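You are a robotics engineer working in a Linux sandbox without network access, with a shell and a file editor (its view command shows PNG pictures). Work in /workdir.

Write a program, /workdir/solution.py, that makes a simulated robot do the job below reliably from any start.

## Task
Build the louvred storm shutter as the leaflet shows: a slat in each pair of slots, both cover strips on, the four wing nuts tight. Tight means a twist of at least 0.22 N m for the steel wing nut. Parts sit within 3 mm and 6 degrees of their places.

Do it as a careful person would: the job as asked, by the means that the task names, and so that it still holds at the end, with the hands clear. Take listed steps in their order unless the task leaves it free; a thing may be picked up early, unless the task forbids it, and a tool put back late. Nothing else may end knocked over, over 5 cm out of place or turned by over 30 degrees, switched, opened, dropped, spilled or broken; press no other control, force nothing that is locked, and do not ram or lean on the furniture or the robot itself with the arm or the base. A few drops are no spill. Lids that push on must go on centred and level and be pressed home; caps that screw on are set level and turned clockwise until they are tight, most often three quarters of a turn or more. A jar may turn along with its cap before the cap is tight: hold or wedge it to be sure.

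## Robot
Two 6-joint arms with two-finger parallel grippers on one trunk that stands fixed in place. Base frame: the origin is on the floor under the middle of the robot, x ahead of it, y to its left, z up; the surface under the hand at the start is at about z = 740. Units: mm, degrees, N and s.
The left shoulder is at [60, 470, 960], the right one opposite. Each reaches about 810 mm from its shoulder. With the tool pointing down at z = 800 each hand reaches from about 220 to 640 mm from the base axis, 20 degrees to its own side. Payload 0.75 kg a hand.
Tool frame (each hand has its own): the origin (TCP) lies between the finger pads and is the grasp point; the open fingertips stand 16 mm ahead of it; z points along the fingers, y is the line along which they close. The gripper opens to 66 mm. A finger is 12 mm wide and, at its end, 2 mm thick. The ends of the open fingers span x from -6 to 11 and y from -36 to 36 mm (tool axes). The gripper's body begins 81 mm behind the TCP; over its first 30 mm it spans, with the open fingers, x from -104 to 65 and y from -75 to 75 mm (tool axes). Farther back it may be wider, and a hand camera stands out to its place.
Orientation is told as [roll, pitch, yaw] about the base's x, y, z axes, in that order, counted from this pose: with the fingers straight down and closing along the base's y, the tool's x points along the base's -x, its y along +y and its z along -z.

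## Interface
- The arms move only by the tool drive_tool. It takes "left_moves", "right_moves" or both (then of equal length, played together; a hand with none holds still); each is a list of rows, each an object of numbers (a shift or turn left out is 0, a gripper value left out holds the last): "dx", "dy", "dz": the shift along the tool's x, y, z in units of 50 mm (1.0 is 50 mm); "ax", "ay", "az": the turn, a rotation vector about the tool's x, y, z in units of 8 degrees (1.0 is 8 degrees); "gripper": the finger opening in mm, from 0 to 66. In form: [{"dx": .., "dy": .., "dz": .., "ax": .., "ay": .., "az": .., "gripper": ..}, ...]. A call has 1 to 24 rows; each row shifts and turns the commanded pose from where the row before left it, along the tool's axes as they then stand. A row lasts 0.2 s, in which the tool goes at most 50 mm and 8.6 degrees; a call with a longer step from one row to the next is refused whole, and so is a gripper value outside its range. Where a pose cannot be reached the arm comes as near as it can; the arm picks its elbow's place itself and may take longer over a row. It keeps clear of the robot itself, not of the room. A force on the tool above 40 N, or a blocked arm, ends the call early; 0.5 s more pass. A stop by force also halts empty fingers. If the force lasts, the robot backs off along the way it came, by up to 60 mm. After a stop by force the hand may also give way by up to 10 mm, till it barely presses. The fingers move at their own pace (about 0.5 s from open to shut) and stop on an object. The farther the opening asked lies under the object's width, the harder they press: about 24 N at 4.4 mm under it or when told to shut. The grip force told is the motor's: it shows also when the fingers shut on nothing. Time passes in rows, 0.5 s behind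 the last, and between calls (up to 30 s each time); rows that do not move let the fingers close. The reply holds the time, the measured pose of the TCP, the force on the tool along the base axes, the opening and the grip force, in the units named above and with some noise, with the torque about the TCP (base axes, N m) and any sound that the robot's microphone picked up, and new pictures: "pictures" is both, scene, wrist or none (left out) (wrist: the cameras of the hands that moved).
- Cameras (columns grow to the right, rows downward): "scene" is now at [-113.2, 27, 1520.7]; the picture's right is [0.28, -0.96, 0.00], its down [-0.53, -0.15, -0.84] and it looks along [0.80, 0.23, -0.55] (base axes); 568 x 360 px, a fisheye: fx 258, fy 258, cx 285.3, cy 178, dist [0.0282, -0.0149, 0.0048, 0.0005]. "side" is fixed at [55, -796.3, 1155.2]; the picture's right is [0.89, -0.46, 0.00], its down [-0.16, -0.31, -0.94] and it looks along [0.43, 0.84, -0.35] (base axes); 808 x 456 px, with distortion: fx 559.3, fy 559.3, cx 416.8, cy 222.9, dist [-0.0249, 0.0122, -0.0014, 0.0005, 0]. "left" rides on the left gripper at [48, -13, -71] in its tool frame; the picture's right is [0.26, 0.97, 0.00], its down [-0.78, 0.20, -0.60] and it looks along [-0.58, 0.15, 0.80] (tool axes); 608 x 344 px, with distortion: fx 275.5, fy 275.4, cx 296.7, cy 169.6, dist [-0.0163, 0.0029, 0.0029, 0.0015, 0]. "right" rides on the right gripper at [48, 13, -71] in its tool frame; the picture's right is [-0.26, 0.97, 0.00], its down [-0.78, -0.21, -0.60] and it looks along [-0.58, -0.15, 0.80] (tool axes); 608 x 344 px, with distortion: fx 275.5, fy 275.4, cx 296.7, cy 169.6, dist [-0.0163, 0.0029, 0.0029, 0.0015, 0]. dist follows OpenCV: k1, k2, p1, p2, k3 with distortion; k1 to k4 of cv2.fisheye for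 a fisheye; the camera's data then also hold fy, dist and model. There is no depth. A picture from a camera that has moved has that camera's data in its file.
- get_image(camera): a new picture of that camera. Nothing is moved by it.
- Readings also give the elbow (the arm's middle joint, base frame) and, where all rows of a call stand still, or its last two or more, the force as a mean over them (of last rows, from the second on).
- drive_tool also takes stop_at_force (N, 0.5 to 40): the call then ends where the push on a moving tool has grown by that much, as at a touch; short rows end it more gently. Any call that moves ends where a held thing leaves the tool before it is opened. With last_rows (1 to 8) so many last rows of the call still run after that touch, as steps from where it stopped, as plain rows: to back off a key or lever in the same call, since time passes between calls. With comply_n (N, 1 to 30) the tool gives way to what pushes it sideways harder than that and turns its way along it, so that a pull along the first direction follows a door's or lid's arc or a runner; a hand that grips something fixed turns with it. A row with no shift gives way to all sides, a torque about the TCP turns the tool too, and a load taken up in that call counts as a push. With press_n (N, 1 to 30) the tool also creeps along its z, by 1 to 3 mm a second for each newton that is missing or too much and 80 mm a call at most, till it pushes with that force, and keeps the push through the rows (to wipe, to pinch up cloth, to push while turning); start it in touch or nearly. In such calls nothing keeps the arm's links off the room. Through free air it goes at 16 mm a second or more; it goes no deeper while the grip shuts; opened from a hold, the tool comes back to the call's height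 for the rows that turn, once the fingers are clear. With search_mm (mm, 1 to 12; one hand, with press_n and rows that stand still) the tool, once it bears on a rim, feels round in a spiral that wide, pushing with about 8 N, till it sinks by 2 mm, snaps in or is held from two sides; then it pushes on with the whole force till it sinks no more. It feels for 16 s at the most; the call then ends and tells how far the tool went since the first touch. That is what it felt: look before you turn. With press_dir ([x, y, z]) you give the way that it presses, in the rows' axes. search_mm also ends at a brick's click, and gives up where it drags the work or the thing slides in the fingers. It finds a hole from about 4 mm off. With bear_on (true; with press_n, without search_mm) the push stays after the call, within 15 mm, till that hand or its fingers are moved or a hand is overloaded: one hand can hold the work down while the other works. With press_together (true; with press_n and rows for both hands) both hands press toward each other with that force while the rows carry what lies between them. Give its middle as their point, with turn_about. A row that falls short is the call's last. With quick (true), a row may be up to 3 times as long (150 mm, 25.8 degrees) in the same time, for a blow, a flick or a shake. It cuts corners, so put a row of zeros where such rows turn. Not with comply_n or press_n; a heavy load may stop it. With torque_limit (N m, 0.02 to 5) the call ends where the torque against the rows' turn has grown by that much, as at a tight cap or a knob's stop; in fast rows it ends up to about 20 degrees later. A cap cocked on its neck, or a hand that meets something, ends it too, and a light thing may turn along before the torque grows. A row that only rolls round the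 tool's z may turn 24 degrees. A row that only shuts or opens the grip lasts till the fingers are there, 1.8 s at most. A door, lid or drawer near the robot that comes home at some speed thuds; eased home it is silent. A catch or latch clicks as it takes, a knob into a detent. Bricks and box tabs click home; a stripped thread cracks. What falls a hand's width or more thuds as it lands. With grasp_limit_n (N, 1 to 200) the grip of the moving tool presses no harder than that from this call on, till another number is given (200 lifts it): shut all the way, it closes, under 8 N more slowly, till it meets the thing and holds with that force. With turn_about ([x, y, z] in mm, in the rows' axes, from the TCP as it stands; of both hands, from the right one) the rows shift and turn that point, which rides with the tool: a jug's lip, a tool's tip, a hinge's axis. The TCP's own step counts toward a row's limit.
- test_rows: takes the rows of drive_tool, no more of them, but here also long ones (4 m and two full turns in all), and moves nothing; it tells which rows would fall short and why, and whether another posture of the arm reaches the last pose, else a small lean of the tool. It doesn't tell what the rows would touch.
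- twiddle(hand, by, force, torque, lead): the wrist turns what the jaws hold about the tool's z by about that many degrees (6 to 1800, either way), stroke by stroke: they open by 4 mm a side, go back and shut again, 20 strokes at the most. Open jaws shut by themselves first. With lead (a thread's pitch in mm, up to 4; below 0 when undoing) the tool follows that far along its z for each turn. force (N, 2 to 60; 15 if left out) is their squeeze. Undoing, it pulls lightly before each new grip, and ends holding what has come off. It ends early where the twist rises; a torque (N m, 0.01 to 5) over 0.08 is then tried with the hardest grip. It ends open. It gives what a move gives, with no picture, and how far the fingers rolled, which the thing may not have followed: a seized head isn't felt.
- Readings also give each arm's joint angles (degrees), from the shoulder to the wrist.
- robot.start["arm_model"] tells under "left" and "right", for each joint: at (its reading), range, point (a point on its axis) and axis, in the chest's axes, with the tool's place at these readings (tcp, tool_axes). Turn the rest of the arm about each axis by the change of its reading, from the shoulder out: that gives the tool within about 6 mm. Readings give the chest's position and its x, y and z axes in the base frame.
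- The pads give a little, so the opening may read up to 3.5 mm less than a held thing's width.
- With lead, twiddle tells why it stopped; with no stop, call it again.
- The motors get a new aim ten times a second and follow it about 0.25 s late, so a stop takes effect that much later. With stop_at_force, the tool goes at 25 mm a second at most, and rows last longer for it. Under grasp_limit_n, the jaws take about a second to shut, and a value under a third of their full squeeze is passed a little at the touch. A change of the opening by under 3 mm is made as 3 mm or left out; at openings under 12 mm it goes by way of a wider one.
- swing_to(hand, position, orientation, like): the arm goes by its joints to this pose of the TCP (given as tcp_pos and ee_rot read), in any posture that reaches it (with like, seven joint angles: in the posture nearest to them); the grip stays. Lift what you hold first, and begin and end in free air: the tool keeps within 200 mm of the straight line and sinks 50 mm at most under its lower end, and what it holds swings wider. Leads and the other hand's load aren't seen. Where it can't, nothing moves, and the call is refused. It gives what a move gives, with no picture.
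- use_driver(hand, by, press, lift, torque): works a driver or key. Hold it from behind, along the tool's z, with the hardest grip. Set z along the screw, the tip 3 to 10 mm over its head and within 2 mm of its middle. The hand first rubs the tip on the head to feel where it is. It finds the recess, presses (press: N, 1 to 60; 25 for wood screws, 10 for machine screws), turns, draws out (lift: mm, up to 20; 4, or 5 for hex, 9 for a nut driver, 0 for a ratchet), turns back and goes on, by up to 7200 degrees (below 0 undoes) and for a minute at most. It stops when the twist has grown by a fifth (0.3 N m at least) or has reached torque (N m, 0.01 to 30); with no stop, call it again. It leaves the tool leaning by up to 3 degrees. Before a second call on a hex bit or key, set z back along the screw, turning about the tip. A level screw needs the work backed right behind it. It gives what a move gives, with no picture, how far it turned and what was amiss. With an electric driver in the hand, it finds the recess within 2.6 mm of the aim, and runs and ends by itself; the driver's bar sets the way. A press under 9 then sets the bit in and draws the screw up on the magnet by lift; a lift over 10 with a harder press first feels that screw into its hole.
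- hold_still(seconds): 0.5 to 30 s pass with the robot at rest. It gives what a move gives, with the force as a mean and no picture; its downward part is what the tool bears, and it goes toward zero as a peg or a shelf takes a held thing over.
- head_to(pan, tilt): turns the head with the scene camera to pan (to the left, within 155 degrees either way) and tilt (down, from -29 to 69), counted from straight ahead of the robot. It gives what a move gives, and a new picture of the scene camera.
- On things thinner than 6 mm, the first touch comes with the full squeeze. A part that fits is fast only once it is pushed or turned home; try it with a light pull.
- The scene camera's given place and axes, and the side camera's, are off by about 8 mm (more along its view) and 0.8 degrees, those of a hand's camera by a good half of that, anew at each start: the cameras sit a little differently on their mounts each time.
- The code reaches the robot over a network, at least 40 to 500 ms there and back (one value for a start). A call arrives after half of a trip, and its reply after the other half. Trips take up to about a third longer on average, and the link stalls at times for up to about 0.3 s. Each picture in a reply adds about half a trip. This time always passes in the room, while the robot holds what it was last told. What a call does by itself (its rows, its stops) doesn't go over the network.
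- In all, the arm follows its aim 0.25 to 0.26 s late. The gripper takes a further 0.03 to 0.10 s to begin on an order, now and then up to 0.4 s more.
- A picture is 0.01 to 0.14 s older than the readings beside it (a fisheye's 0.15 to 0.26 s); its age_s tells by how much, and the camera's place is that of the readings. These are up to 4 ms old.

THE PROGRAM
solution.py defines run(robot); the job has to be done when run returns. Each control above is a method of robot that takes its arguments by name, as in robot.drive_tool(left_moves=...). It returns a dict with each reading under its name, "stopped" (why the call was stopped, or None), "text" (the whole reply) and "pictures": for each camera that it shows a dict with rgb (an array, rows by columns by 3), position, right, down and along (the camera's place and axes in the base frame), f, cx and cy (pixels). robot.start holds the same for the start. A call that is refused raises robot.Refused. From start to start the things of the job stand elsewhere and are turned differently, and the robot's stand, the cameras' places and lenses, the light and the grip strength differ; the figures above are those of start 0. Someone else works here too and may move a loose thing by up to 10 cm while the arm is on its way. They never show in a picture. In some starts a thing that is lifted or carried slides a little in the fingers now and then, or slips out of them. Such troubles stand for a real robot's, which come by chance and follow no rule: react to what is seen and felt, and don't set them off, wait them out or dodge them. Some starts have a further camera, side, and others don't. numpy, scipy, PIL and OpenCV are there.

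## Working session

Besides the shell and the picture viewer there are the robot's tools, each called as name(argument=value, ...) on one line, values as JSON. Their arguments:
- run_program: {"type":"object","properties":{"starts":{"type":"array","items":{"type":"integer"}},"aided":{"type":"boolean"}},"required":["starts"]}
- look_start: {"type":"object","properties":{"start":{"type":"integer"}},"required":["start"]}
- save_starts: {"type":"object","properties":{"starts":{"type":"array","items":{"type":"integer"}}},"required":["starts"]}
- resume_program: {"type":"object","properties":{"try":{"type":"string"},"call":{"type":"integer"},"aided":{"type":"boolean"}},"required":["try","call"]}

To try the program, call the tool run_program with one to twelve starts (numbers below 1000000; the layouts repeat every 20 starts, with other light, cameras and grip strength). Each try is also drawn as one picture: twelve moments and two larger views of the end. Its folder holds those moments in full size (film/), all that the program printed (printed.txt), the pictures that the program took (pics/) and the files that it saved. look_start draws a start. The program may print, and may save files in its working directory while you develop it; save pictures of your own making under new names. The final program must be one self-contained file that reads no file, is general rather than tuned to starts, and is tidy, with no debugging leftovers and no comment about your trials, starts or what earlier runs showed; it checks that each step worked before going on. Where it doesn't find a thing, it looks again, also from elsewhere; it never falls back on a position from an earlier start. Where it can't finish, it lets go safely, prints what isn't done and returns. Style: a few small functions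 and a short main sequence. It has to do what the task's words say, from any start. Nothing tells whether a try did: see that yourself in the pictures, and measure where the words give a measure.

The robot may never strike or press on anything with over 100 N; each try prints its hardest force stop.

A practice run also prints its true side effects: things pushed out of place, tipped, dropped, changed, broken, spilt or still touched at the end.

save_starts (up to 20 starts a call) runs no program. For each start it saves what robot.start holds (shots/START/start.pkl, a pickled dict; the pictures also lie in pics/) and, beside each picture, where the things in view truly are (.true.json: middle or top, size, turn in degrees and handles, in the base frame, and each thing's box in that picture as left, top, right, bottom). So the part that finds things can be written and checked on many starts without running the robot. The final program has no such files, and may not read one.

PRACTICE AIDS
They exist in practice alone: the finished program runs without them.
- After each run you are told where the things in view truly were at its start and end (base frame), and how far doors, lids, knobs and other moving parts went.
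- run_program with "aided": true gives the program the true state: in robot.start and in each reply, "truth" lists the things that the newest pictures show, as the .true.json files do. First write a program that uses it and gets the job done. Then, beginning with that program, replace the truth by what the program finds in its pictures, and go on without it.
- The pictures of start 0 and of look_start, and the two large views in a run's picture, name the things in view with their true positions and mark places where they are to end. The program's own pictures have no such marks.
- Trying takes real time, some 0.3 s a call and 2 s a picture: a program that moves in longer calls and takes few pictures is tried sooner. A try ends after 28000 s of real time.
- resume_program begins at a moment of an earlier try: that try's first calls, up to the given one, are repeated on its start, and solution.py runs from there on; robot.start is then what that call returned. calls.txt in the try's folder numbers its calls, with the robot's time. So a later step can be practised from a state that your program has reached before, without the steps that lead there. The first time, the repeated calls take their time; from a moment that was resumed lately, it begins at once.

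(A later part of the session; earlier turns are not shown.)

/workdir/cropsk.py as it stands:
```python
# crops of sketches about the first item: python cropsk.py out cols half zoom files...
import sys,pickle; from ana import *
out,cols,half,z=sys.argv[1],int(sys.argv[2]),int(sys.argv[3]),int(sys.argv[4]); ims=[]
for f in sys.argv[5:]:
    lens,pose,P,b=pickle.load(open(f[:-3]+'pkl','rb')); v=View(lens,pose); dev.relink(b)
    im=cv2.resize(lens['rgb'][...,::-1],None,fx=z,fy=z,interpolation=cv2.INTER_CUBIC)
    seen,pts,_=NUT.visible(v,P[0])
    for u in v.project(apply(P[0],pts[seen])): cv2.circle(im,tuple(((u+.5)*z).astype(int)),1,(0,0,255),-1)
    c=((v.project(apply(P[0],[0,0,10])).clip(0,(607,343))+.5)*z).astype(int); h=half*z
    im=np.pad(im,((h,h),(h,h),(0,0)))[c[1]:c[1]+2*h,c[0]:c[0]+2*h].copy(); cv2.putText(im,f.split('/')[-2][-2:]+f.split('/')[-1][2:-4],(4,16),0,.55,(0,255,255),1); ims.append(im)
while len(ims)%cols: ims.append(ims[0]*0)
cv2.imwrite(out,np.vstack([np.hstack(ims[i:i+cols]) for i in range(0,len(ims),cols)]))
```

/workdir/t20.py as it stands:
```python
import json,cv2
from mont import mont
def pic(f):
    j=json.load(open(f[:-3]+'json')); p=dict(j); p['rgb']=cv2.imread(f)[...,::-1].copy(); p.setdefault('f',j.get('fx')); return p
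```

```bash
cd /workdir; for s in 20 26 33 35 36 38; do echo "== $s"; grep -E "blocked|cannot go" runs/034_start$s/log.txt | grep FAILED | cut -c1-140; done; awk -F'[][]' '$2>=1270 && $2<=1290' runs/034_start20/trace.txt | cut -c1-200;  awk -F'[][]' '$2>=3088 && $2<=3100' runs/034_start20/trace.txt | cut -c1-200; grep -h "\] grip " runs/034_start*/log.txt | awk '{print $(NF-3)}' | head -0; for s in 20 22 26 27 32 33 34 35 36 37 38 39; do echo -n "$s: "; grep -m1 "\] grip slat" runs/034_start$s/log.txt | sed 's/.*\] \([0-9.]* [0-9.]*\) .*/\1/'; done
```

```text
== 20
[1284] FAILED fit_nut (108, 120) the left arm is stopped: stopped in row 20 (left hand): the arm was blocked; the commanded pose is now the 
[3098] FAILED fit_nut (-108, -120) the right arm is stopped: stopped in row 10 (right hand): the arm was blocked; the commanded pose is now 
[3207] FAILED fit_nut (-108, -120) the right arm is stopped: stopped in row 11 (right hand): the arm was blocked; the commanded pose is now 
== 26
[1330] FAILED fit_nut (108, -120) the right arm is stopped: stopped in row 12 (right hand): the arm was blocked; the commanded pose is now t
== 33
[1201] FAILED fit_nut (108, -120) the right arm is stopped: stopped in row 14 (right hand): the arm was blocked; the commanded pose is now t
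[1336] FAILED fit_nut (-108, 120) the left arm is stopped: it cannot go on
== 35
[1138] FAILED fit_nut (108, 120) the left arm is stopped: stopped in row 16 (left hand): the arm was blocked; the commanded pose is now the 
[1139] FAILED fit_nut (108, 120) the left arm is stopped: it cannot go on
[1754] FAILED fit_nut (-108, -120) the right arm is stopped: stopped in row 8 (right hand): the arm was blocked; the commanded pose is now t
== 36
[1348] FAILED fit_nut (108, -120) the right arm is stopped: stopped in row 11 (right hand): the arm was blocked; the commanded pose is now t
[1349] FAILED fit_nut (108, -120) the right arm is stopped: it cannot go on
[1444] FAILED fit_nut (108, -120) the right arm is stopped: stopped in row 11 (right hand): the arm was blocked; the commanded pose is now t
== 38
[962] FAILED fit_nut (108, 120) the left arm is stopped: stopped in row 22 (left hand): the arm was blocked; the commanded pose is now the m
[1270] l n37 gNone q[ -23.33 62.12 34.29 -3.33 83.31 -138.3 ] e[ 0.23 1.03 -0.89 -0.03 -0.05 0.42] p[109.3 123.6 73.4] low57 F[ 6. -2.5 -0.5] M[-0.05, 0.0, -0.02] o54.4
[1271] l n1 gNone q[ -23.38 61.92 34.62 -3.29 83.52 -138.56] e[ 0.41 0.89 -0.56 0.05 -0.13 0.16] p[107.7 124. 73.7] low58 F[ 1.9 -1.5 -2.2] M[0.02, -0.04, -0.08] o54.4
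[1272] l n2 g0 q[ -23.46 61.98 34.45 -3.3 83.92 -138.76] e[ 0.33 0.92 -0.65 0.03 0.25 0. ] p[106.6 123.5 74.1] low58 F[-1.2 1.2 -0.9] M[0.02, -0.12, -0.02] o33.4
[1274] l n35 gNone q[-23.87 62.26 34.19 -3.55 83.91 136.57] e[-0.06 1.21 -1.1 -0.25 0.6 -0.72] p[104.8 118.8 72.4] low56 F[-0.8 -1.8 -0.1] M[-0.01, -0.01, 0.06] o33.1
[1275] l n2 g54 q[-23.81 62.3 34.11 -3.57 83.29 137.35] e[-0.01 1.26 -1.18 -0.27 -0.02 0.06] p[107.2 118.2 72.4] low56 F[ 5.5 -3.1 -0.9] M[0.01, 0.05, 0.02] o54.1
[1277] l n36 gNone q[ -23.34 62.1 34.55 -3.28 83.28 -138.52] e[ 0.22 1. -0.63 0.02 -0.08 0.21] p[108.5 124. 72.3] low56 F[-0.4 0. -1.7] M[-0.06, -0.04, -0.02] o54.1
[1278] l n1 gNone q[ -23.36 62.14 34.48 -3.29 83.44 -138.73] e[ 0.43 1.11 -0.71 -0.01 -0.22 -0.22] p[108.1 124.1 72.2] low56 F[ 5.5 -2.2 -0.7] M[0.0, 0.05, 0.05] o54.1
[1279] l n1 gNone q[ -23.52 62.11 34.44 -3.29 83.52 -138.7 ] e[ 0.37 1.18 -0.85 0. 0.06 -0.43] p[107.4 122.6 72.8] low57 F[ 3.8 -2.1 -0.9] M[0.06, 0.03, 0.02] o54.1
[1280] l n2 g0 q[ -23.52 62.01 34.55 -3.48 83.27 -138.66] e[ 0.35 1.08 -0.74 -0.2 -0.18 -0.4 ] p[107.7 121.6 73.2] low57 F[ 4.3 -1.1 0.5] M[-0.01, 0.11, 0.07] o15.6
[1282] l n35 gNone q[-23.77 62.3 34.15 -3.42 83.49 136.67] e[ 0.03 1.25 -1.14 -0.12 0.18 -0.62] p[106.8 119.4 72.3] low56 F[ 2.9 -2.6 -0.6] M[-0.01, 0.03, 0.04] o15.5
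[1283] l n2 g54 q[-23.76 62.25 34.22 -3.42 83.51 137.08] e[ 0.05 1.2 -1.07 -0.12 0.19 -0.2 ] p[106.7 119.6 72.5] low56 F[ 0. 0.4 -0.7] M[-0.05, -0.02, 0.02] o53.5
[1285] l n2 g66 q[-24.44 65.89 27.74 -2.87 86.89 16.14] e[ 0.03 -0.12 0.61 -0.23 -0.6 -1.03] p[108.4 113.1 68.4] low52 F[ 3.3 -1.2 0.4] M[-0.01, 0.01, -0.04] o66.0
[1286] l n2 gNone q[-24.03 67.63 23.07 -3.37 97.38 15.14] e[ 0.34 -0.62 0.45 -0.51 -0.31 -1.17] p[ 87.9 125.4 76.6] low59 F[0.5 0.4 0.9] M[0.02, 0.0, 0.01] o66.0
[1287] l n11 gNone q[-37.61 22.09 21.53 12.21 109.22 9.68] e[ 0.02 3.05 -3.22 0.77 1.77 -1.02] p[-39.3 117.6 518.8] low492 F[-0.7 0.6 -1.2] M[-0.04, -0.05, -0.07] o66.0
[1288] l n6 gNone q[-51.22 -22.6 82.22 4.92 98.12 -7.92] e[-1.85 2.21 -2.18 1.18 0.41 -3.32] p[-241.7 167. 487.5] low467 F[ 1.6 -0.9 1.9] M[0.03, -0.04, 0.0] o66.0
[1289] l n7 gNone q[-61.38 6.86 98.27 -4.4 99.53 -4.08] e[-0.02 1.43 -2.93 -1.01 0.04 -2.26] p[-294.6 97.4 249.2] low234 F[0.5 0.2 0.8] M[0.0, -0.04, 0.04] o66.0
[3088] r n35 gNone q[ 54.96 50.13 58.48 -1.64 71.4 135.28] e[-0.03 0.7 -0.39 -0. 0.16 -1.45] p[-107.7 -123. 71.9] low56 F[1.7 2.9 2.1] M[-0.04, -0.06, 0.09] o15.5
[3089] r n2 g54 q[ 54.98 50.04 58.83 -1.65 71.01 136.01] e[-0.01 0.61 -0.03 -0.01 -0.23 -0.72] p[-108. -123.1 71. ] low55 F[ 2.4 2.9 -0.6] M[0.0, 0.06, -0.01] o53.5
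[3091] r n37 gNone q[ 55.26 49.98 58.74 -1.5 71.3 -139.55] e[ 0.01 0.55 -0.11 0.14 0.06 -0.3 ] p[-110.8 -121.6 72. ] low56 F[-0.3 -0.2 -1.4] M[-0.01, -0.04, -0.05] o53.5
[3092] r n1 gNone q[ 55.32 49.97 58.25 -1.55 71.58 -139.59] e[-0.37 0. 0.13 -0.05 0.26 -0.79] p[-110.2 -120.1 74.5] low58 F[-2.1 -1.9 0.7] M[0.03, -0.01, 0.04] o53.5
[3093] r n2 g0 q[ 55.37 49.85 57.78 -1.63 72.25 -139.52] e[-0.32 -0.13 -0.22 -0.13 0.93 -0.73] p[-110.2 -119.6 78.1] low62 F[-2.5 -5.3 2.3] M[0.02, 0.01, 0.04] o15.8
[3095] r n35 gNone q[ 55. 49.96 57.7 -1.41 72.26 135.42] e[ 0. 0.54 -1.16 0.23 1.03 -1.31] p[-107.8 -121.3 77.3] low61 F[-0.9 -0.6 3.8] M[-0.01, -0.06, 0.07] o15.7
[3096] r n2 g54 q[ 55.01 49.96 58.07 -1.41 71.76 135.55] e[ 0.02 0.53 -0.79 0.22 0.52 -1.18] p[-108. -121.3 75.5] low59 F[ 1. 2.5 -0.3] M[-0.02, -0.03, 0.0] o53.8
[3099] r n2 g66 q[ 54.37 50.83 57.4 0.18 72.86 -86.48] e[ 0.01 -0.06 -0.02 -0.41 0.5 -1.36] p[-108.8 -123.9 70.6] low53 F[-0.1 -0.7 0. ] M[0.0, 0.0, -0.28] o66.0
[3100] r n4 gNone q[ 54.38 48.12 53.84 -0.56 79.86 -88.41] e[ 0. 1.34 -0.21 -0.65 0.6 -2.3 ] p[-107.5 -126. 114.9] low97 F[ 0.7 -0.2 -1. ] M[0.03, 0.0, 0.01] o66.0
20: 5.8 32.3
22: 5.9 33.2
26: 6.0 31.0
27: 5.9 30.7
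32: 5.8 32.8
33: 5.7 32.7
34: 5.8 31.0
35: 5.9 32.9
36: 5.8 33.0
37: 5.8 32.9
38: 5.9 29.1
39: 6.0 24.4
```

```bash
cd /workdir; sed -n '150,524p' /tmp/o.txt | grep -v "^\[.*\] wing" | cut -c1-150 | awk '/== /{print; n=0; next} {n++; if(n<=22) print}'
```

```text
[1754] arc right 27 [ 0.11  0.65 -0.75]
   1 swings; last swing 4 [ 0.03 -1.   -2.62  1.03  0.22  0.81] 14.8 14.4 29.6 -0.02 [ 1.4  2.3 -0.4] | torque
   stud z 55.66 yaw 44.47 share 0.95
[1812] arc right 27 [ 0.11  0.65 -0.75]
   1 swings; last swing 5 [ 1.09 -1.19 -2.51 -0.35  0.07 -1.03] 14.8 14.8 33.1 0.0 [0.3 0.1 0.7] | torque
   stud z 55.92 yaw 41.9 share 0.91
[1870] arc right 27 [ 0.11  0.65 -0.75]
   1 swings; last swing 7 [ 3.95 -2.34 -5.09 -1.63  0.83 -1.27] 19.9 14.4 29.4 -0.01 [-2.5 -2.1 -0.4] | torque
   stud z 55.47 yaw 43.69 share 0.89
[1935] arc right 27 [ 0.11  0.65 -0.75]
   1 swings; last swing 14 [-9.79  3.07 -5.74  0.52 -0.81  1.61] 28.9 0.0 25.7 -0.03 [-8.1 -4.8  6.8] | torque
   stud z 56.63 yaw 39.16 share 0.59
   stud z 59.85 yaw 41.81 share 0.62
[1968] arc right 27 [ 0.11  0.65 -0.75]
   1 swings; last swing 5 [ 1.86 -1.75 -3.09 -0.75  0.06 -0.8 ] 14.8 14.8 33.1 -0.05 [-1.8 -0.4 -0.2] | torque
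   stud z 55.05 yaw 43.41 share 0.94
[2031] arc right 27 [ 0.11  0.65 -0.75]
   1 swings; last swing 5 [-0.2  -0.97 -4.34 -0.24  0.1  -1.71] 14.0 14.0 33.3 -0.01 [-0.1  1.2 -0.3] | torque
   stud z 55.35 yaw 42.25 share 0.94
[2086] FAILED fit_nut (108, -120) the wing nut does not get tight
   stud z 56.56 yaw 47.3 share 0.68
[2156] arc right 28 [ 0.11  0.65 -0.75]
== 26
   stud z 62.55 yaw 29.66 share 0.94
[877] arc left 17 [ 0.71 -0.1  -0.69]
   38 swings; last swing 14 [-1.11 -0.21  2.49  1.   -0.33  0.98] 34.8 34.1 28.6 -0.19 [1.1 1.1 3.4] | torque
   stud z 54.95 yaw 35.22 share 0.9
[1096] arc left 17 [ 0.71 -0.1  -0.69]
   1 swings; last swing 0 [-0.37  0.82  0.34  1.23  0.35  0.67] 15.1 14.6 30.5 -0.06 [ 1.2  0.4 -2.5] | torque
   stud z 54.97 yaw 11.23 share 0.95
[1121] arc left 17 [ 0.71 -0.1  -0.69]
   1 swings; last swing 2 [ 0.12  0.32 -0.87 -0.46 -0.16 -1.09] 14.6 14.4 31.1 -0.09 [ 1.3 -0.9 -0.3] | torque
   stud z 55.17 yaw 7.25 share 0.84
[1143] arc left 17 [ 0.71 -0.1  -0.69]
   1 swings; last swing 2 [-0.63  0.8   0.85 -0.38  0.01 -1.23] 14.2 14.2 30.9 -0.03 [ 2.1 -1.5 -4. ] | torque
   stud z 54.89 yaw 5.76 share 0.78
[1196] checkpoint step10 1196
   stud z 62.01 yaw 159.95 share 0.94
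[1262] arc right 70 [-0.  0. -1.]
[1330] FAILED fit_nut (108, -120) the right arm is stopped: stopped in row 12 (right hand): the arm was blocked; the commanded pos
   8 swings; last swing 69 [-1.26 -0.36  1.35  0.07 -0.16 -0.8 ] 16.1 15.6 31.2 0.13 [-0.1  0.2 -0.5] | 
   stud z 56.37 yaw 47.01 share 0.81
[1401] arc right 70 [-0.  0. -1.]
   1 swings; last swing 53 [ 0.94 -0.72 -0.94  0.37 -0.01  0.09] 15.8 15.6 30.8 -0.03 [-4.8 -1.2 -2.7] | torque
   stud z 54.46 yaw 167.09 share 0.89
== 27
   stud z 61.5 yaw 39.84 share 0.85
[922] arc left 28 [ 0.64  0.14 -0.75]
   20 swings; last swing 27 [-11.04  -2.08   2.54  -0.84  -0.9    0.53] 35.5 2.6 30.8 0.04 [ 2.4 -6.  -0.8] | 
   stud z 55.7 yaw 82.98 share 0.86
[1074] arc left 28 [ 0.64  0.14 -0.75]
   1 swings; last swing 1 [ 0.75 -0.2  -0.77 -1.25 -0.36 -1.53] 15.2 15.2 30.9 -0.19 [-1.5  3.8 -0.8] | torque
   stud z 55.22 yaw 33.58 share 0.84
[1118] checkpoint step10 1118
   stud z 61.49 yaw 90.43 share 0.94
[1160] arc right 70 [-0.  0. -1.]
   8 swings; last swing 69 [ 1.3  -0.12  0.13 -0.11  0.05 -0.26] 15.9 15.5 30.9 0.07 [ 1.5 -0.6  0.3] | 
   stud z 55.97 yaw 104.17 share 0.88
[1271] checkpoint step11 1271
   stud z 62.69 yaw 121.23 share 0.89
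[1328] arc left 70 [-0.  0. -1.]
   10 swings; last swing 5 [ 1.74  0.27  0.06  0.12  0.52 -0.98] 15.9 15.5 30.6 -0.1 [-0.5  0.5  3.7] | torque
   stud z 55.5 yaw 111.69 share 0.86
[1445] checkpoint step12 1445
   stud z 63.61 yaw 120.04 share 0.93
[1494] arc right 70 [-0. -0. -1.]
   9 swings; last swing 21 [ 0.32  0.36 -1.19  0.11  0.37 -1.94] 15.5 14.8 26.5 -0.03 [ 0.1 -0.2  3.9] | torque
   stud z 55.11 yaw 91.33 share 0.91
== 32
   stud z 62.49 yaw 151.56 share 0.66
[993] arc left 45 [ 0.13  0.16 -0.98]
   4 swings; last swing 2 [-9.57  1.17  1.33 -0.47 -0.71 -2.22] 33.5 33.5 33.0 -0.05 [-4.5  4.5 -3.6] | torque
   stud z 60.81 yaw 135.32 share 0.78
[1036] arc left 45 [ 0.13  0.16 -0.98]
   1 swings; last swing 16 [ 0.57  0.39  0.63 -0.06  0.02  0.32] 33.3 33.3 33.1 -0.08 [-2.1  1.1 -1.9] | torque
   stud z 60.55 yaw 70.98 share 0.88
[1060] arc left 24 [-0.  0. -1.]
   21 swings; last swing 4 [ 3.23  1.72 -4.32  0.01  0.57 -1.68] 55.4 13.6 32.9 -0.07 [ 2.5 -2.6  3.8] | ): the held thing left the tool; the com
   stud z 55.38 yaw 94.27 share 0.89
[1248] arc left 24 [-0.  0. -1.]
[1250] FAILED fit_nut (108, 120) the left arm finds no free way
[1251] FAILED fit_nut (108, 120) the left arm finds no free way
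[1252] FAILED fit_nut (108, 120) the left arm finds no free way
[1253] FAILED fit_nut (108, 120) the left arm finds no free way
[1253] FAILED fit_nut (108, 120) the left arm finds no free way
[1253] FAILED fit_nut (108, 120) the left arm finds no free way
== 33
   stud z 62.74 yaw 140.47 share 0.93
[936] arc left 33 [ 0.54  0.24 -0.81]
   19 swings; last swing 16 [-8.37  0.13 -3.22  0.15 -1.13  0.96] 15.1 2.6 33.0 -0.11 [-3.3  2.1  3.9] | torque
   stud z 55.16 yaw 137.76 share 0.92
[1074] checkpoint step10 1074
   stud z 62.24 yaw 160.04 share 0.94
[1125] arc right 70 [-0.  0. -1.]
[1201] FAILED fit_nut (108, -120) the right arm is stopped: stopped in row 14 (right hand): the arm was blocked; the commanded pos
   8 swings; last swing 69 [ 2.19 -0.05 -3.   -0.34  0.43 -0.59] 15.3 14.3 32.7 0.04 [0.3 0.1 1.1] | 
   stud z 55.37 yaw 50.35 share 0.82
[1274] arc right 70 [-0.  0. -1.]
   1 swings; last swing 54 [ 1.77 -0.5   0.28  0.3  -0.28 -0.48] 16.1 15.9 32.7 -0.05 [-0.7  0.1  0.3] | torque
   stud z 54.24 yaw 170.55 share 0.81
[1321] checkpoint step11 1321
[1336] FAILED fit_nut (-108, 120) the left arm is stopped: it cannot go on
   stud z 62.34 yaw 79.11 share 0.88
[1451] arc left 70 [ 0.  0. -1.]
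   8 swings; last swing 52 [-0.97 -0.04 -1.75  0.17 -0.22  1.68] 14.8 15.1 33.3 -0.01 [-0.1  0.4  1.1] | torque
   stud z 55.22 yaw 88.99 share 0.91
[1535] checkpoint step12 1535
[1546] FAILED fit_nut (-108, -120) the fingers miss the wing nut
[1625] FAILED fit_nut (-108, -120) the fingers miss the wing nut
== 34
   stud z 62.29 yaw 149.88 share 0.92
[976] arc left 37 [ 0.42  0.41 -0.81]
   13 swings; last swing 23 [-0.6  -0.18  0.25 -0.45  0.06 -0.18] 15.3 15.0 30.9 -0.1 [-3.2  1.7  6. ] | torque
   stud z 55.11 yaw 155.43 share 0.95
[1094] FAILED fit_nut (108, 120) the left arm is stopped: stopped in row 1 (left hand): the force on the tool passed its limit at 
   stud z 54.83 yaw 152.81 share 0.98
[1165] arc left 37 [ 0.42  0.41 -0.81]
   1 swings; last swing 1 [-1.16 -0.41  0.95 -1.14 -0.73 -1.65] 33.7 33.7 30.8 -0.23 [-3.4  3.8 -2.4] | torque
   stud z 55.04 yaw 151.41 share 0.9
[1214] FAILED fit_nut (108, 120) the left arm is stopped: stopped in row 1 (left hand): the force on the tool passed its limit at 
   stud z 54.94 yaw 148.29 share 0.96
[1286] arc left 37 [ 0.42  0.41 -0.81]
   1 swings; last swing 0 [ 0.01 -0.44  0.09  1.14 -0.25  1.74] 34.3 34.3 31.0 -0.21 [-2.6  2.9 -2. ] | torque
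   stud z 55.48 yaw 147.12 share 0.91
[1334] checkpoint step10 1334
[1352] FAILED fit_nut (108, -120) the wing nut has slipped out of the fingers
[1468] FAILED fit_nut (108, -120) the wing nut has slipped out of the fingers
[1531] FAILED fit_nut (108, -120) no wing nut is within reach
[1593] FAILED fit_nut (108, -120) no wing nut is within reach
[1672] FAILED fit_nut (108, -120) the fingers miss the wing nut
   stud z 61.9 yaw 0.86 share 0.88
[1787] arc right 23 [ 0.11  0.65 -0.75]
== 35
   stud z 62.39 yaw 140.07 share 0.94
[1032] arc left 46 [ 0.14  0.15 -0.98]
   9 swings; last swing 21 [-0.84 -0.71  0.85  0.05  0.14 -0.19] 34.2 34.2 32.8 -0.09 [-0.3 -0.1 -0.9] | torque
   stud z 56.6 yaw 56.57 share 0.84
[1121] arc left 46 [ 0.14  0.15 -0.98]
[1138] FAILED fit_nut (108, 120) the left arm is stopped: stopped in row 16 (left hand): the arm was blocked; the commanded pose i
[1139] FAILED fit_nut (108, 120) the left arm is stopped: it cannot go on
   2 swings; last swing 45 [-1.95 -0.11  0.73 -0.01  0.25 -0.38] 15.3 15.1 32.5 0.05 [-3.3  0.8  2.4] | 
   stud z 55.68 yaw 26.15 share 0.92
[1209] arc left 46 [ 0.14  0.15 -0.98]
   2 swings; last swing 19 [-9.51 -0.41 -5.73  0.88 -1.98 -0.25] 15.1 2.5 33.4 0.03 [ 0.  -0.6 -4.8] | torque
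   stud z 54.75 yaw 153.37 share 0.91
[1268] checkpoint step10 1268
   stud z 62.55 yaw 102.77 share 0.88
[1318] arc right 70 [-0. -0. -1.]
   9 swings; last swing 12 [-0.05  1.12 -0.78 -0.37  0.12  0.  ] 15.8 14.9 33.4 -0.03 [ 0.  -0.3  2.3] | torque
   stud z 55.01 yaw 115.07 share 0.94
[1418] checkpoint step11 1418
   stud z 62.18 yaw 120.83 share 0.95
[1471] arc left 70 [-0.  0. -1.]
   1 swings; last swing 1 [-1.48  0.7   1.5  -0.33 -0.22  0.7 ] 35.5 16.6 3.4 0.03 [1.1 0.7 0.6] | torque
   stud z 62.08 yaw 113.47 share 0.89
== 36
[1087] FAILED fit_nut (108, 120) the wing nut does not catch its thread
   stud z 62.31 yaw 75.74 share 0.82
[1153] arc left 70 [-0.  0. -1.]
   9 swings; last swing 52 [-1.33 -0.56 -0.43  0.46  0.06 -0.4 ] 15.6 15.3 32.5 0.0 [-0.7  1.4  0.2] | torque
   stud z 55.02 yaw 98.86 share 0.92
[1269] checkpoint step10 1269
   stud z 62.81 yaw 51.16 share 0.92
[1324] arc right 70 [-0. -0. -1.]
[1348] FAILED fit_nut (108, -120) the right arm is stopped: stopped in row 11 (right hand): the arm was blocked; the commanded pos
[1349] FAILED fit_nut (108, -120) the right arm is stopped: it cannot go on
   3 swings; last swing 69 [-0.41 -0.81  1.17  0.23 -0.26 -1.03] 16.0 15.3 33.1 0.12 [-0.2  0.4 -0.9] | 
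   stud z 60.76 yaw 67.7 share 0.89
[1419] arc right 70 [-0. -0. -1.]
[1444] FAILED fit_nut (108, -120) the right arm is stopped: stopped in row 11 (right hand): the arm was blocked; the commanded pos
   3 swings; last swing 69 [-0.21 -0.71  1.27  0.24 -0.25 -0.53] 16.0 15.3 33.0 0.1 [ 2.3  1.  -2.2] | 
   stud z 59.0 yaw 66.85 share 0.97
[1518] arc right 70 [-0. -0. -1.]
   5 swings; last swing 0 [-2.25  2.57  0.51 -0.8  -0.62 -0.45] 32.0 22.4 32.9 0.11 [-0.5 -1.6  3. ] | torque
   stud z 55.73 yaw 55.76 share 0.91
[1589] arc right 70 [-0. -0. -1.]
   1 swings; last swing 1 [ 0.58 -0.21  0.98 -0.16 -0.04  0.56] 16.0 16.0 33.0 -0.01 [-0.8 -0.2 -0.2] | torque
   stud z 55.57 yaw 34.24 share 0.94
== 37
[825] FAILED fit_nut (108, 120) the wing nut is no longer where it was
   stud z 62.35 yaw 41.78 share 0.94
[969] arc left 70 [-0.  0. -1.]
   8 swings; last swing 58 [-0.23  0.1  -1.2  -0.22 -0.44 -0.27] 33.4 14.9 33.2 0.03 [-0.6  0.6  4.9] | torque
   stud z 54.77 yaw 55.59 share 0.9
[1057] checkpoint step10 1057
   stud z 62.54 yaw 40.2 share 0.9
[1115] arc right 34 [-0.19  0.46 -0.87]
   15 swings; last swing 12 [-2.23  2.52  1.08  1.08 -0.74  0.55] 33.4 26.9 17.6 0.12 [ 1.   9.9 -2.1] | torque
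   stud z 57.1 yaw 64.58 share 0.59
   stud z 60.63 yaw 73.66 share 0.62
[1219] arc right 34 [-0.19  0.46 -0.87]
   3 swings; last swing 22 [-0.19  2.45 -0.95  0.4  -0.03  0.91] 14.9 14.6 33.3 -0.15 [ 0.  -1.1  4.7] | torque
   stud z 55.21 yaw 55.24 share 0.68
[1296] checkpoint step11 1296
[1379] FAILED fit_nut (-108, 120) the left arm is stopped: stopped in row 12 (left hand): the force on the tool passed its limit a
[1396] FAILED fit_nut (-108, 120) there is no place to lay the wing nut for another grip
[1396] FAILED fit_nut (-108, 120) there is no place to lay the wing nut for another grip
[1396] FAILED fit_nut (-108, 120) there is no place to lay the wing nut for another grip
[1396] FAILED fit_nut (-108, 120) there is no place to lay the wing nut for another grip
[1396] FAILED fit_nut (-108, 120) there is no place to lay the wing nut for another grip
== 38
   stud z 62.53 yaw 139.72 share 0.93
[933] arc left 70 [-0.  0. -1.]
[962] FAILED fit_nut (108, 120) the left arm is stopped: stopped in row 22 (left hand): the arm was blocked; the commanded pose is
   3 swings; last swing 69 [-2.24  0.51  0.8   0.14 -0.14  0.07] 15.8 15.5 28.2 0.1 [ 1.8 -2.4  2.2] | 
   stud z 61.79 yaw 25.27 share 0.68
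[1034] arc left 70 [-0.  0. -1.]
   6 swings; last swing 2 [ 3.76  2.43  1.57 -0.09  0.3  -0.27] 36.3 34.0 27.8 -0.1 [ 2.3 -2.6  2.6] | torque
   stud z 55.0 yaw 161.61 share 0.89
[1123] checkpoint step10 1123
   stud z 56.31 yaw 151.76 share 0.59
   stud z 56.77 yaw 152.47 share 0.58
   stud z 63.03 yaw 117.1 share 0.37
[1252] FAILED fit_nut (108, -120) the wing nut is not on its stud
[1416] FAILED fit_nut (108, -120) the wing nut does not catch its thread
[1440] FAILED fit_nut (108, -120) there is no place to lay the wing nut for another grip
[1440] FAILED fit_nut (108, -120) there is no place to lay the wing nut for another grip
[1440] FAILED fit_nut (108, -120) there is no place to lay the wing nut for another grip
[1440] FAILED fit_nut (108, -120) there is no place to lay the wing nut for another grip
```

```bash
cd /workdir; awk -F'[][]' '$2>=1123 && $2<=1260' runs/034_start38/log.txt | grep -v carry | cut -c1-190; ls runs/034_start38/sk1[12]*.jpg; python cropsk.py v/a.png 4 60 3 $(ls runs/034_start38/sk11[4-9]*.jpg runs/034_start38/sk12[0-5]*.jpg)
```

```text
[1123] checkpoint step10 1123
[1129] last look wing nut [ 0.57 -0.11 -0.    0.    0.    0.07] 66 0.97 0.99 grip [16.63  0.    3.5   0.    7.    0.  ] 1.23
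[1132] down [-0.21 -0.68 -0.31 -0.13 -0.3  -0.24] [-0.9  0.9  1.2]
[1133] grip wing nut right [-0.21 -0.68 -0.31 -0.13 -0.3  -0.24] 2.6 28.9 [-0.8  0.2 -0.1]
[1146] hold wing nut right True [ 0.65  0.1  -0.17  0.47  0.2  -0.18] 74 0.78 0.81 other 74 0.78 78 0.81
[1149] frame [ 2.72  0.38 -0.02  0.    0.    0.15] 86 0.0
[1164] mouth None False [ 0.81 -0.82  0.5  -0.28 -0.2   0.2 ]
[1167] pull 4.31 61.71
[1170] mouth None True [ 0.06 -0.28 -1.17  0.06  0.   -0.09]
[1173] pull 5.27 60.5
[1175] mouth 0 True [ 0.42 -0.23 -0.4  -0.27 -0.1   0.08]
[1178] pull 4.91 60.64
[1184] mouth 120 True [ 0.36 -0.26 -0.58  0.18 -0.   -0.2 ]
[1187] pull 5.22 60.69
[1202] mouth 240 False [ 0.75 -1.18  0.22 -0.26 -0.18  0.04]
[1205] pull 5.16 60.15
[1206] mouth 60 True [ 0.6  -0.01  0.11  0.08 -0.11 -0.24]
[1209] pull 6.62 60.17
[1221] mouth 180 True [ 0.43 -0.15  0.42 -0.05  0.    0.11]
[1224] pull 8.25 61.09
[1229] mouth 300 True [ 0.37 -0.14 -0.08 -0.09 -0.1   0.18]
[1232] pull 1.53 57.3
[1244] frame [ 2.44 -0.51 -0.36 -0.02  0.    0.2 ] 160 0.25
[1244] on stud [   0.24    0.     -6.19   -0.27   -0.2  -128.44] 56.31 151.76 107 0.59 0.59
[1249] frame [ 2.64 -0.56 -0.32 -0.02 -0.    0.01] 185 0.31
[1249] on stud [   0.3     0.15   -5.73   -0.1    -0.2  -127.73] 56.77 152.47 110 0.58 0.66
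[1252] frame [ 1.98 -0.27 -0.    0.01 -0.   -0.08] 175 0.24
[1252] on stud [   0.15   -0.28    0.53    0.03    0.2  -163.11] 63.03 117.1 93 0.37 0.53
[1252] FAILED fit_nut (108, -120) the wing nut is not on its stud
[1252] checkpoint presurvey2 1252
runs/034_start38/sk1129_89.jpg
runs/034_start38/sk1142_90.jpg
runs/034_start38/sk1146_91.jpg
runs/034_start38/sk1244_92.jpg
runs/034_start38/sk1249_93.jpg
runs/034_start38/sk1252_94.jpg
```

View /workdir/v/a.png

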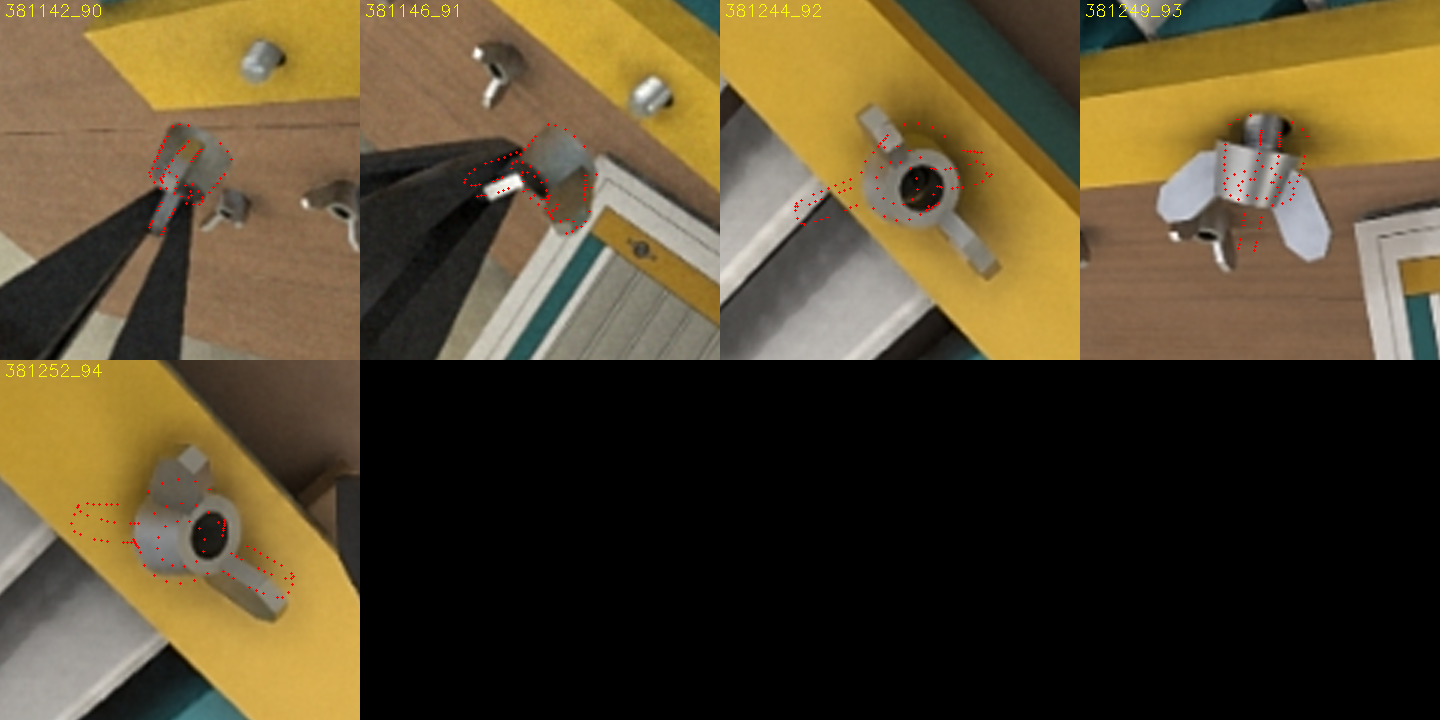

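```bash
cd /workdir; for s in 38 37 26 34; do echo "== $s"; awk '/checkpoint step7/{f=1} f' runs/034_start$s/log.txt | grep -E "\] frame|checkpoint step" | cut -c1-90 | head -32; done; cat ana.py; cat cropsk.py
```

```text
== 38
[740] checkpoint step7 740
[766] frame [ 0.4   0.39  0.16  0.01 -0.   -0.02] 578 0.94
[788] frame [ 0.46  0.82  0.04  0.   -0.   -0.04] 58 0.25
[788] checkpoint step8 788
[815] frame [ 0.95  0.21 -0.26 -0.01 -0.02  0.08] 446 0.65
[841] frame [ 0.78  0.97  0.16  0.02 -0.    0.01] 201 0.41
[841] checkpoint step9 841
[891] frame [ 1.66  1.61 -0.06 -0.01 -0.01  0.29] 243 0.29
[933] frame [ 1.97  0.61  0.14 -0.02  0.    0.03] 350 0.61
[1034] frame [ 2.72 -0.13  0.55 -0.01 -0.    0.11] 318 0.54
[1098] frame [ 2.86 -0.11 -0.07 -0.    0.01  0.23] 114 0.22
[1123] checkpoint step10 1123
[1149] frame [ 2.72  0.38 -0.02  0.    0.    0.15] 86 0.0
[1244] frame [ 2.44 -0.51 -0.36 -0.02  0.    0.2 ] 160 0.25
[1249] frame [ 2.64 -0.56 -0.32 -0.02 -0.    0.01] 185 0.31
[1252] frame [ 1.98 -0.27 -0.    0.01 -0.   -0.08] 175 0.24
[1344] frame [ 3.31 -1.25  0.08 -0.   -0.    0.19] 85 0.2
[1440] frame [ 3.48 -0.19 -0.17  0.02 -0.01 -0.  ] 218 0.14
== 37
[674] checkpoint step7 674
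[729] frame [-0.45 -0.24  0.11 -0.03  0.01  0.2 ] 543 0.85
[760] frame [-0.27  0.54  0.02  0.    0.    0.23] 49 0.1
[760] checkpoint step8 760
[790] frame [ 0.36  0.12 -0.07  0.01 -0.    0.23] 346 0.7
[816] frame [ 0.36 -0.12  0.01 -0.01  0.    0.22] 89 0.0
[819] frame [ 0.36 -0.1   0.04 -0.    0.    0.23] 31 0.0
[819] checkpoint step9 819
[948] frame [-0.24 -0.54  0.08 -0.01 -0.    0.33] 222 0.19
[969] frame [ 0.04  0.19 -0.25 -0.02  0.    0.3 ] 208 0.24
[1039] frame [-0.28  0.47 -0.11 -0.01  0.01  0.18] 149 0.12
[1057] checkpoint step10 1057
[1086] frame [-0.04  0.38 -0.07  0.   -0.    0.09] 203 0.24
[1115] frame [-0.11 -0.11  0.21 -0.01 -0.   -0.13] 90 0.24
[1216] frame [ 2.38 -0.79 -0.01  0.01  0.01 -0.07] 218 0.58
[1219] frame [ 2.54 -0.79 -0.    0.01  0.   -0.14] 213 0.53
[1263] frame [ 2.71  0.26 -0.11 -0.01  0.    0.06] 216 0.2
[1296] checkpoint step11 1296
[1350] frame [ 1.03 -0.39  0.07  0.01 -0.    0.05] 180 0.36
[1396] frame [ 1.94  0.43  0.09  0.01 -0.   -0.02] 163 0.33
== 26
[718] checkpoint step7 718
[741] frame [-0.41 -0.17  0.26  0.01  0.03  0.03] 385 0.75
[772] frame [-0.25 -0.04  0.07  0.01 -0.    0.07] 74 0.31
[772] checkpoint step8 772
[794] frame [ 0.25 -0.16  0.12 -0.01 -0.    0.09] 353 0.47
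[825] frame [ 0.44  0.04 -0.04 -0.   -0.    0.19] 50 0.22
[825] checkpoint step9 825
[854] frame [-0.79 -0.44 -0.08 -0.01 -0.    0.05] 164 0.18
[877] frame [ 0.25 -0.71  0.14  0.01 -0.   -0.07] 66 0.07
[1078] frame [ 0.02  0.46  0.04 -0.   -0.    0.11] 80 0.05
[1121] frame [ 0.24  0.64  0.03 -0.   -0.    0.08] 67 0.0
[1143] frame [-0.05  0.47  0.04  0.   -0.    0.08] 141 0.08
[1169] frame [-0.01  0.82 -0.12  0.03 -0.01  0.02] 173 0.04
[1196] checkpoint step10 1196
[1227] frame [ 0.25  0.11  0.05 -0.   -0.   -0.02] 130 0.0
[1262] frame [ 1.66 -0.28 -0.19 -0.01  0.    0.04] 256 0.36
[1401] frame [-0.44 -0.65  0.11  0.01 -0.    0.04] 98 0.2
[1426] frame [ 0.57  0.   -0.18  0.02  0.    0.07] 188 0.28
[1445] checkpoint step11 1445
[1469] frame [-1.88 -0.67 -0.14 -0.   -0.    0.23] 263 0.38
[1493] frame [ 0.23 -0.08 -0.05  0.01  0.    0.23] 173 0.0
[1578] frame [ 0.25 -0.73  0.1   0.    0.   -0.07] 231 0.0
[1599] checkpoint step12 1599
== 34
[741] checkpoint step7 741
[796] frame [ 0.42  0.24 -0.31  0.02  0.01 -0.05] 478 0.82
[828] frame [ 0.02  0.38  0.02 -0.   -0.01 -0.  ] 154 0.35
[828] checkpoint step8 828
[852] frame [0.07 0.84 0.33 0.   0.01 0.15] 459 0.86
[884] frame [ 0.07  0.48 -0.01 -0.01 -0.    0.05] 132 0.0
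[884] checkpoint step9 884
[943] frame [-0.09  1.23  0.12  0.01  0.    0.14] 126 0.1
[976] frame [ 0.05  0.48 -0.07  0.02  0.    0.23] 179 0.03
[1061] frame [ 1.7  -0.14  0.1  -0.02  0.01 -0.02] 159 0.4
[1165] frame [-0.76 -0.44  0.03 -0.02 -0.   -0.04] 121 0.12
[1186] frame [-0.27  0.38 -0.01 -0.    0.    0.17] 55 0.09
[1286] frame [ 0.58 -0.83  0.47 -0.05 -0.    0.06] 200 0.13
[1308] frame [ 0.6   0.14  0.36  0.   -0.01  0.07] 94 0.09
[1334] checkpoint step10 1334
[1765] frame [-0.87  0.42  0.32 -0.03 -0.    0.02] 131 0.49
[1787] frame [-1.86 -0.57 -0.25 -0.03 -0.   -0.23] 210 0.19
[1844] frame [-0.69 -1.07 -0.28 -0.02 -0.01 -0.05] 133 0.25
[1963] frame [-0.63 -1.13 -0.11 -0.02 -0.   -0.12] 146 0.08
[2026] frame [-0.32 -0.96 -0.27 -0.03  0.01 -0.16] 157 0.15
[2100] frame [-0.86 -0.83 -0.01  0.    0.   -0.01] 126 0.18
[2148] frame [ 0.86 -1.24  0.19 -0.01  0.   -0.1 ] 293 0.59
[2208] frame [ 0.86 -0.05  0.01 -0.    0.    0.09] 48 0.0
[2226] checkpoint step11 2226
# offline helpers: views of a finished run in the calibrated world
import dev,pickle,glob,re,os,sys; c=dev.load(); from core import *
from t20 import pic
import numpy as np
def bench_at(run,name):
    n,b=dev.restore(f'{run}/{name}.pkl'); return dev.relink(b)
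def nominal(run,arm):
    st=int(run.split('start')[-1])%20
    class R: start=pickle.load(open(f'shots/{st}/start.pkl','rb'))
    return Arm(R,arm.name).mount
def view_of(run,b,f):
    arm=b.left if 'left' in f else b.right; p=pic(f if '/' in f else f'{run}/pics/{f}')
    q=inverse(inv(arm.shoulder)@told_pose(p)@inv(nominal(run,arm)))
    return View(p,arm.pose_at(q)@arm.mount)
def q_at(run,call,side):
    q=None
    for l in open(f'{run}/trace.txt'):
        m=re.match(r'\[(\d+)\] (.) .*? q\[(.*?)\]',l)
        if int(m[1])<=call and m[2]==side: q=np.array(m[3].split(),float)
    return q
def pics_by_call(run):
    calls=[int(l.split()[0]) for l in open(f'{run}/calls.txt') if 'get_image' in l]
    files=sorted([f for f in glob.glob(f'{run}/pics/*.png') if ('left' in f or 'right' in f) and not os.path.basename(f).startswith('000')],key=lambda f:int(os.path.basename(f).split('_')[0]))
    return dict(zip(calls[::-1],files[::-1]))
def shots(run,pattern='*'):
    out=[]
    for f in sorted(glob.glob(f'{run}/sk{pattern}.pkl')):
        lens,pose,P,b=pickle.load(open(f,'rb')); out.append((f.split('/')[-1][:-4],masked(View(lens,pose),b),P,dev.relink(b)))
    return out
def viewer(v,b): return min(b.arms,key=lambda a:norm((a.pose@a.mount-v.pose)[:3,3]))
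def masked(v,b):
    a=viewer(v,b); v.all_black=v.covered.copy()
    v.covered&=cv2.dilate(v.outline([(a.pose,finger_boxes(a.opening)),*a.other.shape()]),np.ones((17,17))); return v
# crops of sketches about the first item: python cropsk.py out cols half zoom files...
import sys,pickle; from ana import *
out,cols,half,z=sys.argv[1],int(sys.argv[2]),int(sys.argv[3]),int(sys.argv[4]); ims=[]
for f in sys.argv[5:]:
    lens,pose,P,b=pickle.load(open(f[:-3]+'pkl','rb')); v=View(lens,pose); dev.relink(b)
    im=cv2.resize(lens['rgb'][...,::-1],None,fx=z,fy=z,interpolation=cv2.INTER_CUBIC)
    seen,pts,_=NUT.visible(v,P[0])
    for u in v.project(apply(P[0],pts[seen])): cv2.circle(im,tuple(((u+.5)*z).astype(int)),1,(0,0,255),-1)
    c=((v.project(apply(P[0],[0,0,10])).clip(0,(607,343))+.5)*z).astype(int); h=half*z
    im=np.pad(im,((h,h),(h,h),(0,0)))[c[1]:c[1]+2*h,c[0]:c[0]+2*h].copy(); cv2.putText(im,f.split('/')[-2][-2:]+f.split('/')[-1][2:-4],(4,16),0,.55,(0,255,255),1); ims.append(im)
while len(ims)%cols: ims.append(ims[0]*0)
cv2.imwrite(out,np.vstack([np.hstack(ims[i:i+cols]) for i in range(0,len(ims),cols)]))
```

```bash
cd /workdir; grep -H "DROP" runs/*/log.txt | cut -c1-140; for x in "034_start34 1352" "034_start34 1468"; do set -- $x; awk -F'[][]' -v c=$2 '$2>=c-9 && $2<=c+1' runs/$1/trace.txt | cut -c1-200; awk -F'[][]' -v c=$2 '$2>=c-18 && $2<=c+1' runs/$1/log.txt | cut -c1-200; done; ls runs | wc -l; ls runs | tr '\n' ' '
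```

```text
runs/022_start18/log.txt:[320] DROP wing nut right [ 94.   111.97  86.54]
runs/024_start0/log.txt:[280] DROP slat left [ 12.77 330.93 144.14]
runs/024_start5/log.txt:[1034] DROP wing nut right [ -37.57 -409.47  117.54]
runs/034_start20/log.txt:[752] DROP cover strip right [ -22.42 -251.88  117.31]
runs/034_start20/log.txt:[921] DROP cover strip right [ -36.74 -320.06   85.66]
runs/034_start34/log.txt:[1352] DROP wing nut right [ -60.29 -470.99   99.82]
runs/034_start34/log.txt:[1468] DROP wing nut right [-22.35 -64.63 187.59]
[1343] r n1 gNone q[ 17.38 36.52 96.34 -21.01 71.1 148.78] e[ 0.07 1.26 -0.98 0.56 -0.02 -0.36] p[ -54.8 -469.1 44.3] low26 F[ 0.9 0.2 -1.5] M[0.0, -0.02, 0.01] o13.3
[1344] r n1 gNone q[ 17.36 36.29 96.56 -20.99 70.88 148.76] e[ 0.41 1.13 -0.77 0.67 -0.23 -0.02] p[ -54.9 -469.1 44.9] low27 F[ 2.4 0.7 -1.7] M[0.01, 0.0, -0.04] o13.3
[1345] r n1 gNone q[ 17.34 36.03 96.99 -21.27 70.81 148.81] e[ 0.49 0.77 -0.33 0.5 -0.59 0.04] p[ -56.2 -470.5 45.6] low27 F[ 2.1 1.5 -1.4] M[0.04, 0.04, 0.03] o13.3
[1346] r n6 gNone q[ 17.43 39.41 96.93 -21.74 67.83 149.67] e[ 0.2 -0.56 0.46 0.31 -0.35 -0.73] p[ -57.1 -470.1 19.7] low2 F[-2.3 -1.4 1.3] M[0.02, 0.04, 0.01] o13.3
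[1347] r n1 gNone q[ 17.39 39.45 96.5 -21.75 68.28 150.02] e[ 0.43 0.03 0.09 0.31 -0.09 -0.43] p[ -55.5 -470.3 21.2] low3 F[-1.8 -1.1 0.7] M[0.02, -0.02, 0.02] o13.3
[1348] r n1 gNone q[ 17.38 39.4 96.69 -21.73 67.94 150.48] e[ 0.51 -0.04 -0.47 0.03 -0.34 0.04] p[ -55.7 -470.1 20.5] low2 F[ 0.6 0.8 -0.8] M[-0.03, 0.0, -0.03] o13.3
[1349] r n1 gNone q[ 17.37 39.4 96.8 -21.95 68.06 149.99] e[ 0.61 0. 0.1 0.12 -0.3 0. ] p[ -56.5 -471.1 20.6] low2 F[-1.4 -0.1 0.5] M[0.0, 0.04, -0.03] o13.3
[1350] r n2 g0 q[ 17.34 39.38 96.79 -22.1 68.01 149.92] e[ 0.57 -0.02 0.08 -0.01 -0.28 0.04] p[ -55.9 -471.6 20.8] low3 F[-1.2 -1.1 -0.2] M[0.05, -0.03, 0.0] o2.4
[1351] r n4 gNone q[ 17.44 36.4 97.11 -21.4 70.66 148.67] e[ 0.13 0.9 0.07 0.05 -0.3 0.2 ] p[ -57.5 -470.6 42.8] low22 F[ 2.9 0.9 -1.5] M[-0.06, -0.01, 0.02] o2.4
[1353] r n2 gNone q[ 17.43 27.8 95.75 -20.22 80.74 145.03] e[ 0.05 1.11 0.26 -0.29 -0.02 0.55] p[ -60.7 -471.4 116. ] low98 F[-0.2 -0.1 -0.9] M[0.01, -0.08, 0.0] o0.0
[1334] checkpoint step10 1334
[1340] last look wing nut [ 0.61  0.15  0.   -0.   -0.    1.39] 79 0.9 0.94 grip [ 15.08   0.     5.1   43.55  -0.   174.65] 2.9
[1346] down [ 1.6  -1.08  0.46 -0.04  0.28 -0.67] [-2.3 -1.4  1.3]
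[1350] grip wing nut right [ 0.62 -0.1  -0.02 -0.12  0.07 -0.33] 2.4 31.0 [-1.2 -1.1 -0.2]
[1352] STOP drive_tool stopped in row 5 (right hand): the held thing left the tool; the commanded pose is now the measured one
[1352] DROP wing nut right [ -60.29 -470.99   99.82]
[1352] FAILED fit_nut (108, -120) the wing nut has slipped out of the fingers
[1352] checkpoint presurvey3 1352
[1459] r n1 gNone q[ 62.99 40.19 81.34 -28.68 44.53 66.65] e[-0.49 -0.01 -0.24 0.43 0.03 -0.38] p[-127.3 -49.3 74.5] low56 F[ 0.7 -0.5 0. ] M[0.0, 0.04, 0.0] o13.9
[1460] r n1 gNone q[ 63.04 40.19 81.28 -28.76 44.51 66.82] e[-0.55 0.01 0.45 0.35 -0.03 -0.22] p[-127.3 -48.7 74.9] low57 F[-0.9 -2.4 -1. ] M[0.02, -0.02, 0.0] o13.9
[1461] r n1 gNone q[ 63.14 40.21 81.19 -28.79 44.68 66.63] e[-0.54 0.02 -0.1 0.42 0.16 -0.18] p[-127.9 -48.3 75.2] low57 F[ 0.6 -0.7 -0.8] M[-0.02, 0.01, -0.04] o13.9
[1462] r n1 gNone q[ 63.16 40.2 81.2 -28.85 44.77 66.7 ] e[ 0.02 -0. 0.01 0.45 0.08 -0.34] p[-128. -48.6 75.2] low57 F[-0.7 -1.9 0.2] M[0.04, 0.03, 0.02] o13.9
[1463] r n1 gNone q[ 63.14 40.23 81.05 -28.72 45. 66.55] e[-0.02 0.04 -0.16 0.13 0.6 -0.15] p[-127.9 -48.7 75.4] low57 F[-0.6 -2.1 -0.3] M[0.06, 0.05, 0.03] o13.9
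[1464] r n1 gNone q[ 63.15 40.22 81.08 -28.58 44.75 66.55] e[ 0. 0.8 -0.5 0.52 0.45 -0.48] p[-128.2 -47.9 75.4] low57 F[ 1.2 1.1 -0.3] M[-0.04, 0.0, -0.01] o13.9
[1465] r n2 g0 q[ 63.15 40.13 81.21 -28.99 44.61 66.86] e[ 0.01 0.71 -0.38 0.12 0.15 -0.17] p[-127.5 -48. 76.1] low58 F[ 0.9 1.6 -0.1] M[0.01, 0.03, 0.02] o2.4
[1466] r n4 gNone q[ 63.15 37.76 80.48 -27.11 47.54 64.6 ] e[0.03 0.78 0.35 0.15 0.02 0.12] p[-128.4 -48.4 99.4] low79 F[ 0.3 -0.6 -1.4] M[0.02, -0.01, -0.02] o2.4
[1467] r n2 gNone q[ 63.12 36.09 79.16 -25.38 50.68 62.7 ] e[ 0.01 0.95 -0.03 0.36 0.47 0.07] p[-129. -48.7 119.1] low99 F[-0.3 0.8 -1.5] M[0.01, -0.05, -0.02] o2.4
[1469] r n18 gNone q[-19.46 -24.63 104.51 -0.45 94.82 0.5 ] e[ 0.87 0.76 -0.87 -0.62 -0.33 0.73] p[-202.2 -604.6 373.5] low356 F[ 0.7 -0.3 1.6] M[0.0, -0.02, -0.04] o0.0
[1455] last look wing nut [-0.94  0.92 -0.    0.   -0.   -0.89] 68 0.89 0.94 grip [-15.08   0.     5.1    0.   -28.    -0.  ] 2.76
[1458] down [-0.5  -0.36  0.77  0.05  0.36 -0.25] [ 1.1  0.8 -0.2]
[1465] grip wing nut right [ 1.02 -0.61  0.71  0.32  0.49  0.1 ] 2.4 31.0 [ 0.9  1.6 -0.1]
[1468] STOP drive_tool stopped in row 3 (right hand): the held thing left the tool; the commanded pose is now the measured one
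[1468] DROP wing nut right [-22.35 -64.63 187.59]
[1468] FAILED fit_nut (108, -120) the wing nut has slipped out of the fingers
[1468] checkpoint presurvey4 1468
76
002_start19 003_start4 004_start4 005_start0 005_start4 006_start4 007_start4 008_start4 009_start4 010_start4 011_start0 011_start18 011_start2 011_start4 012_start4 013_start0 013_start18 013_start2 013_start4 014_start18 015_start18 016_start0 016_start2 016_start4 017_start18 018_start0 018_start18 018_start2 018_start4 019_start0 019_start18 019_start2 019_start4 020_start0 020_start18 020_start2 020_start4 021_start4 022_start0 022_start12 022_start18 022_start2 023_start18 024_start0 024_start1 024_start10 024_start11 024_start2 024_start3 024_start4 024_start5 024_start6 024_start7 024_start8 024_start9 025_start2 026_start2 027_start2 028_start2 029_start2 030_start2 031_start2 032_start2 033_start2 034_start20 034_start22 034_start26 034_start27 034_start32 034_start33 034_start34 034_start35 034_start36 034_start37 034_start38 034_start39 
```

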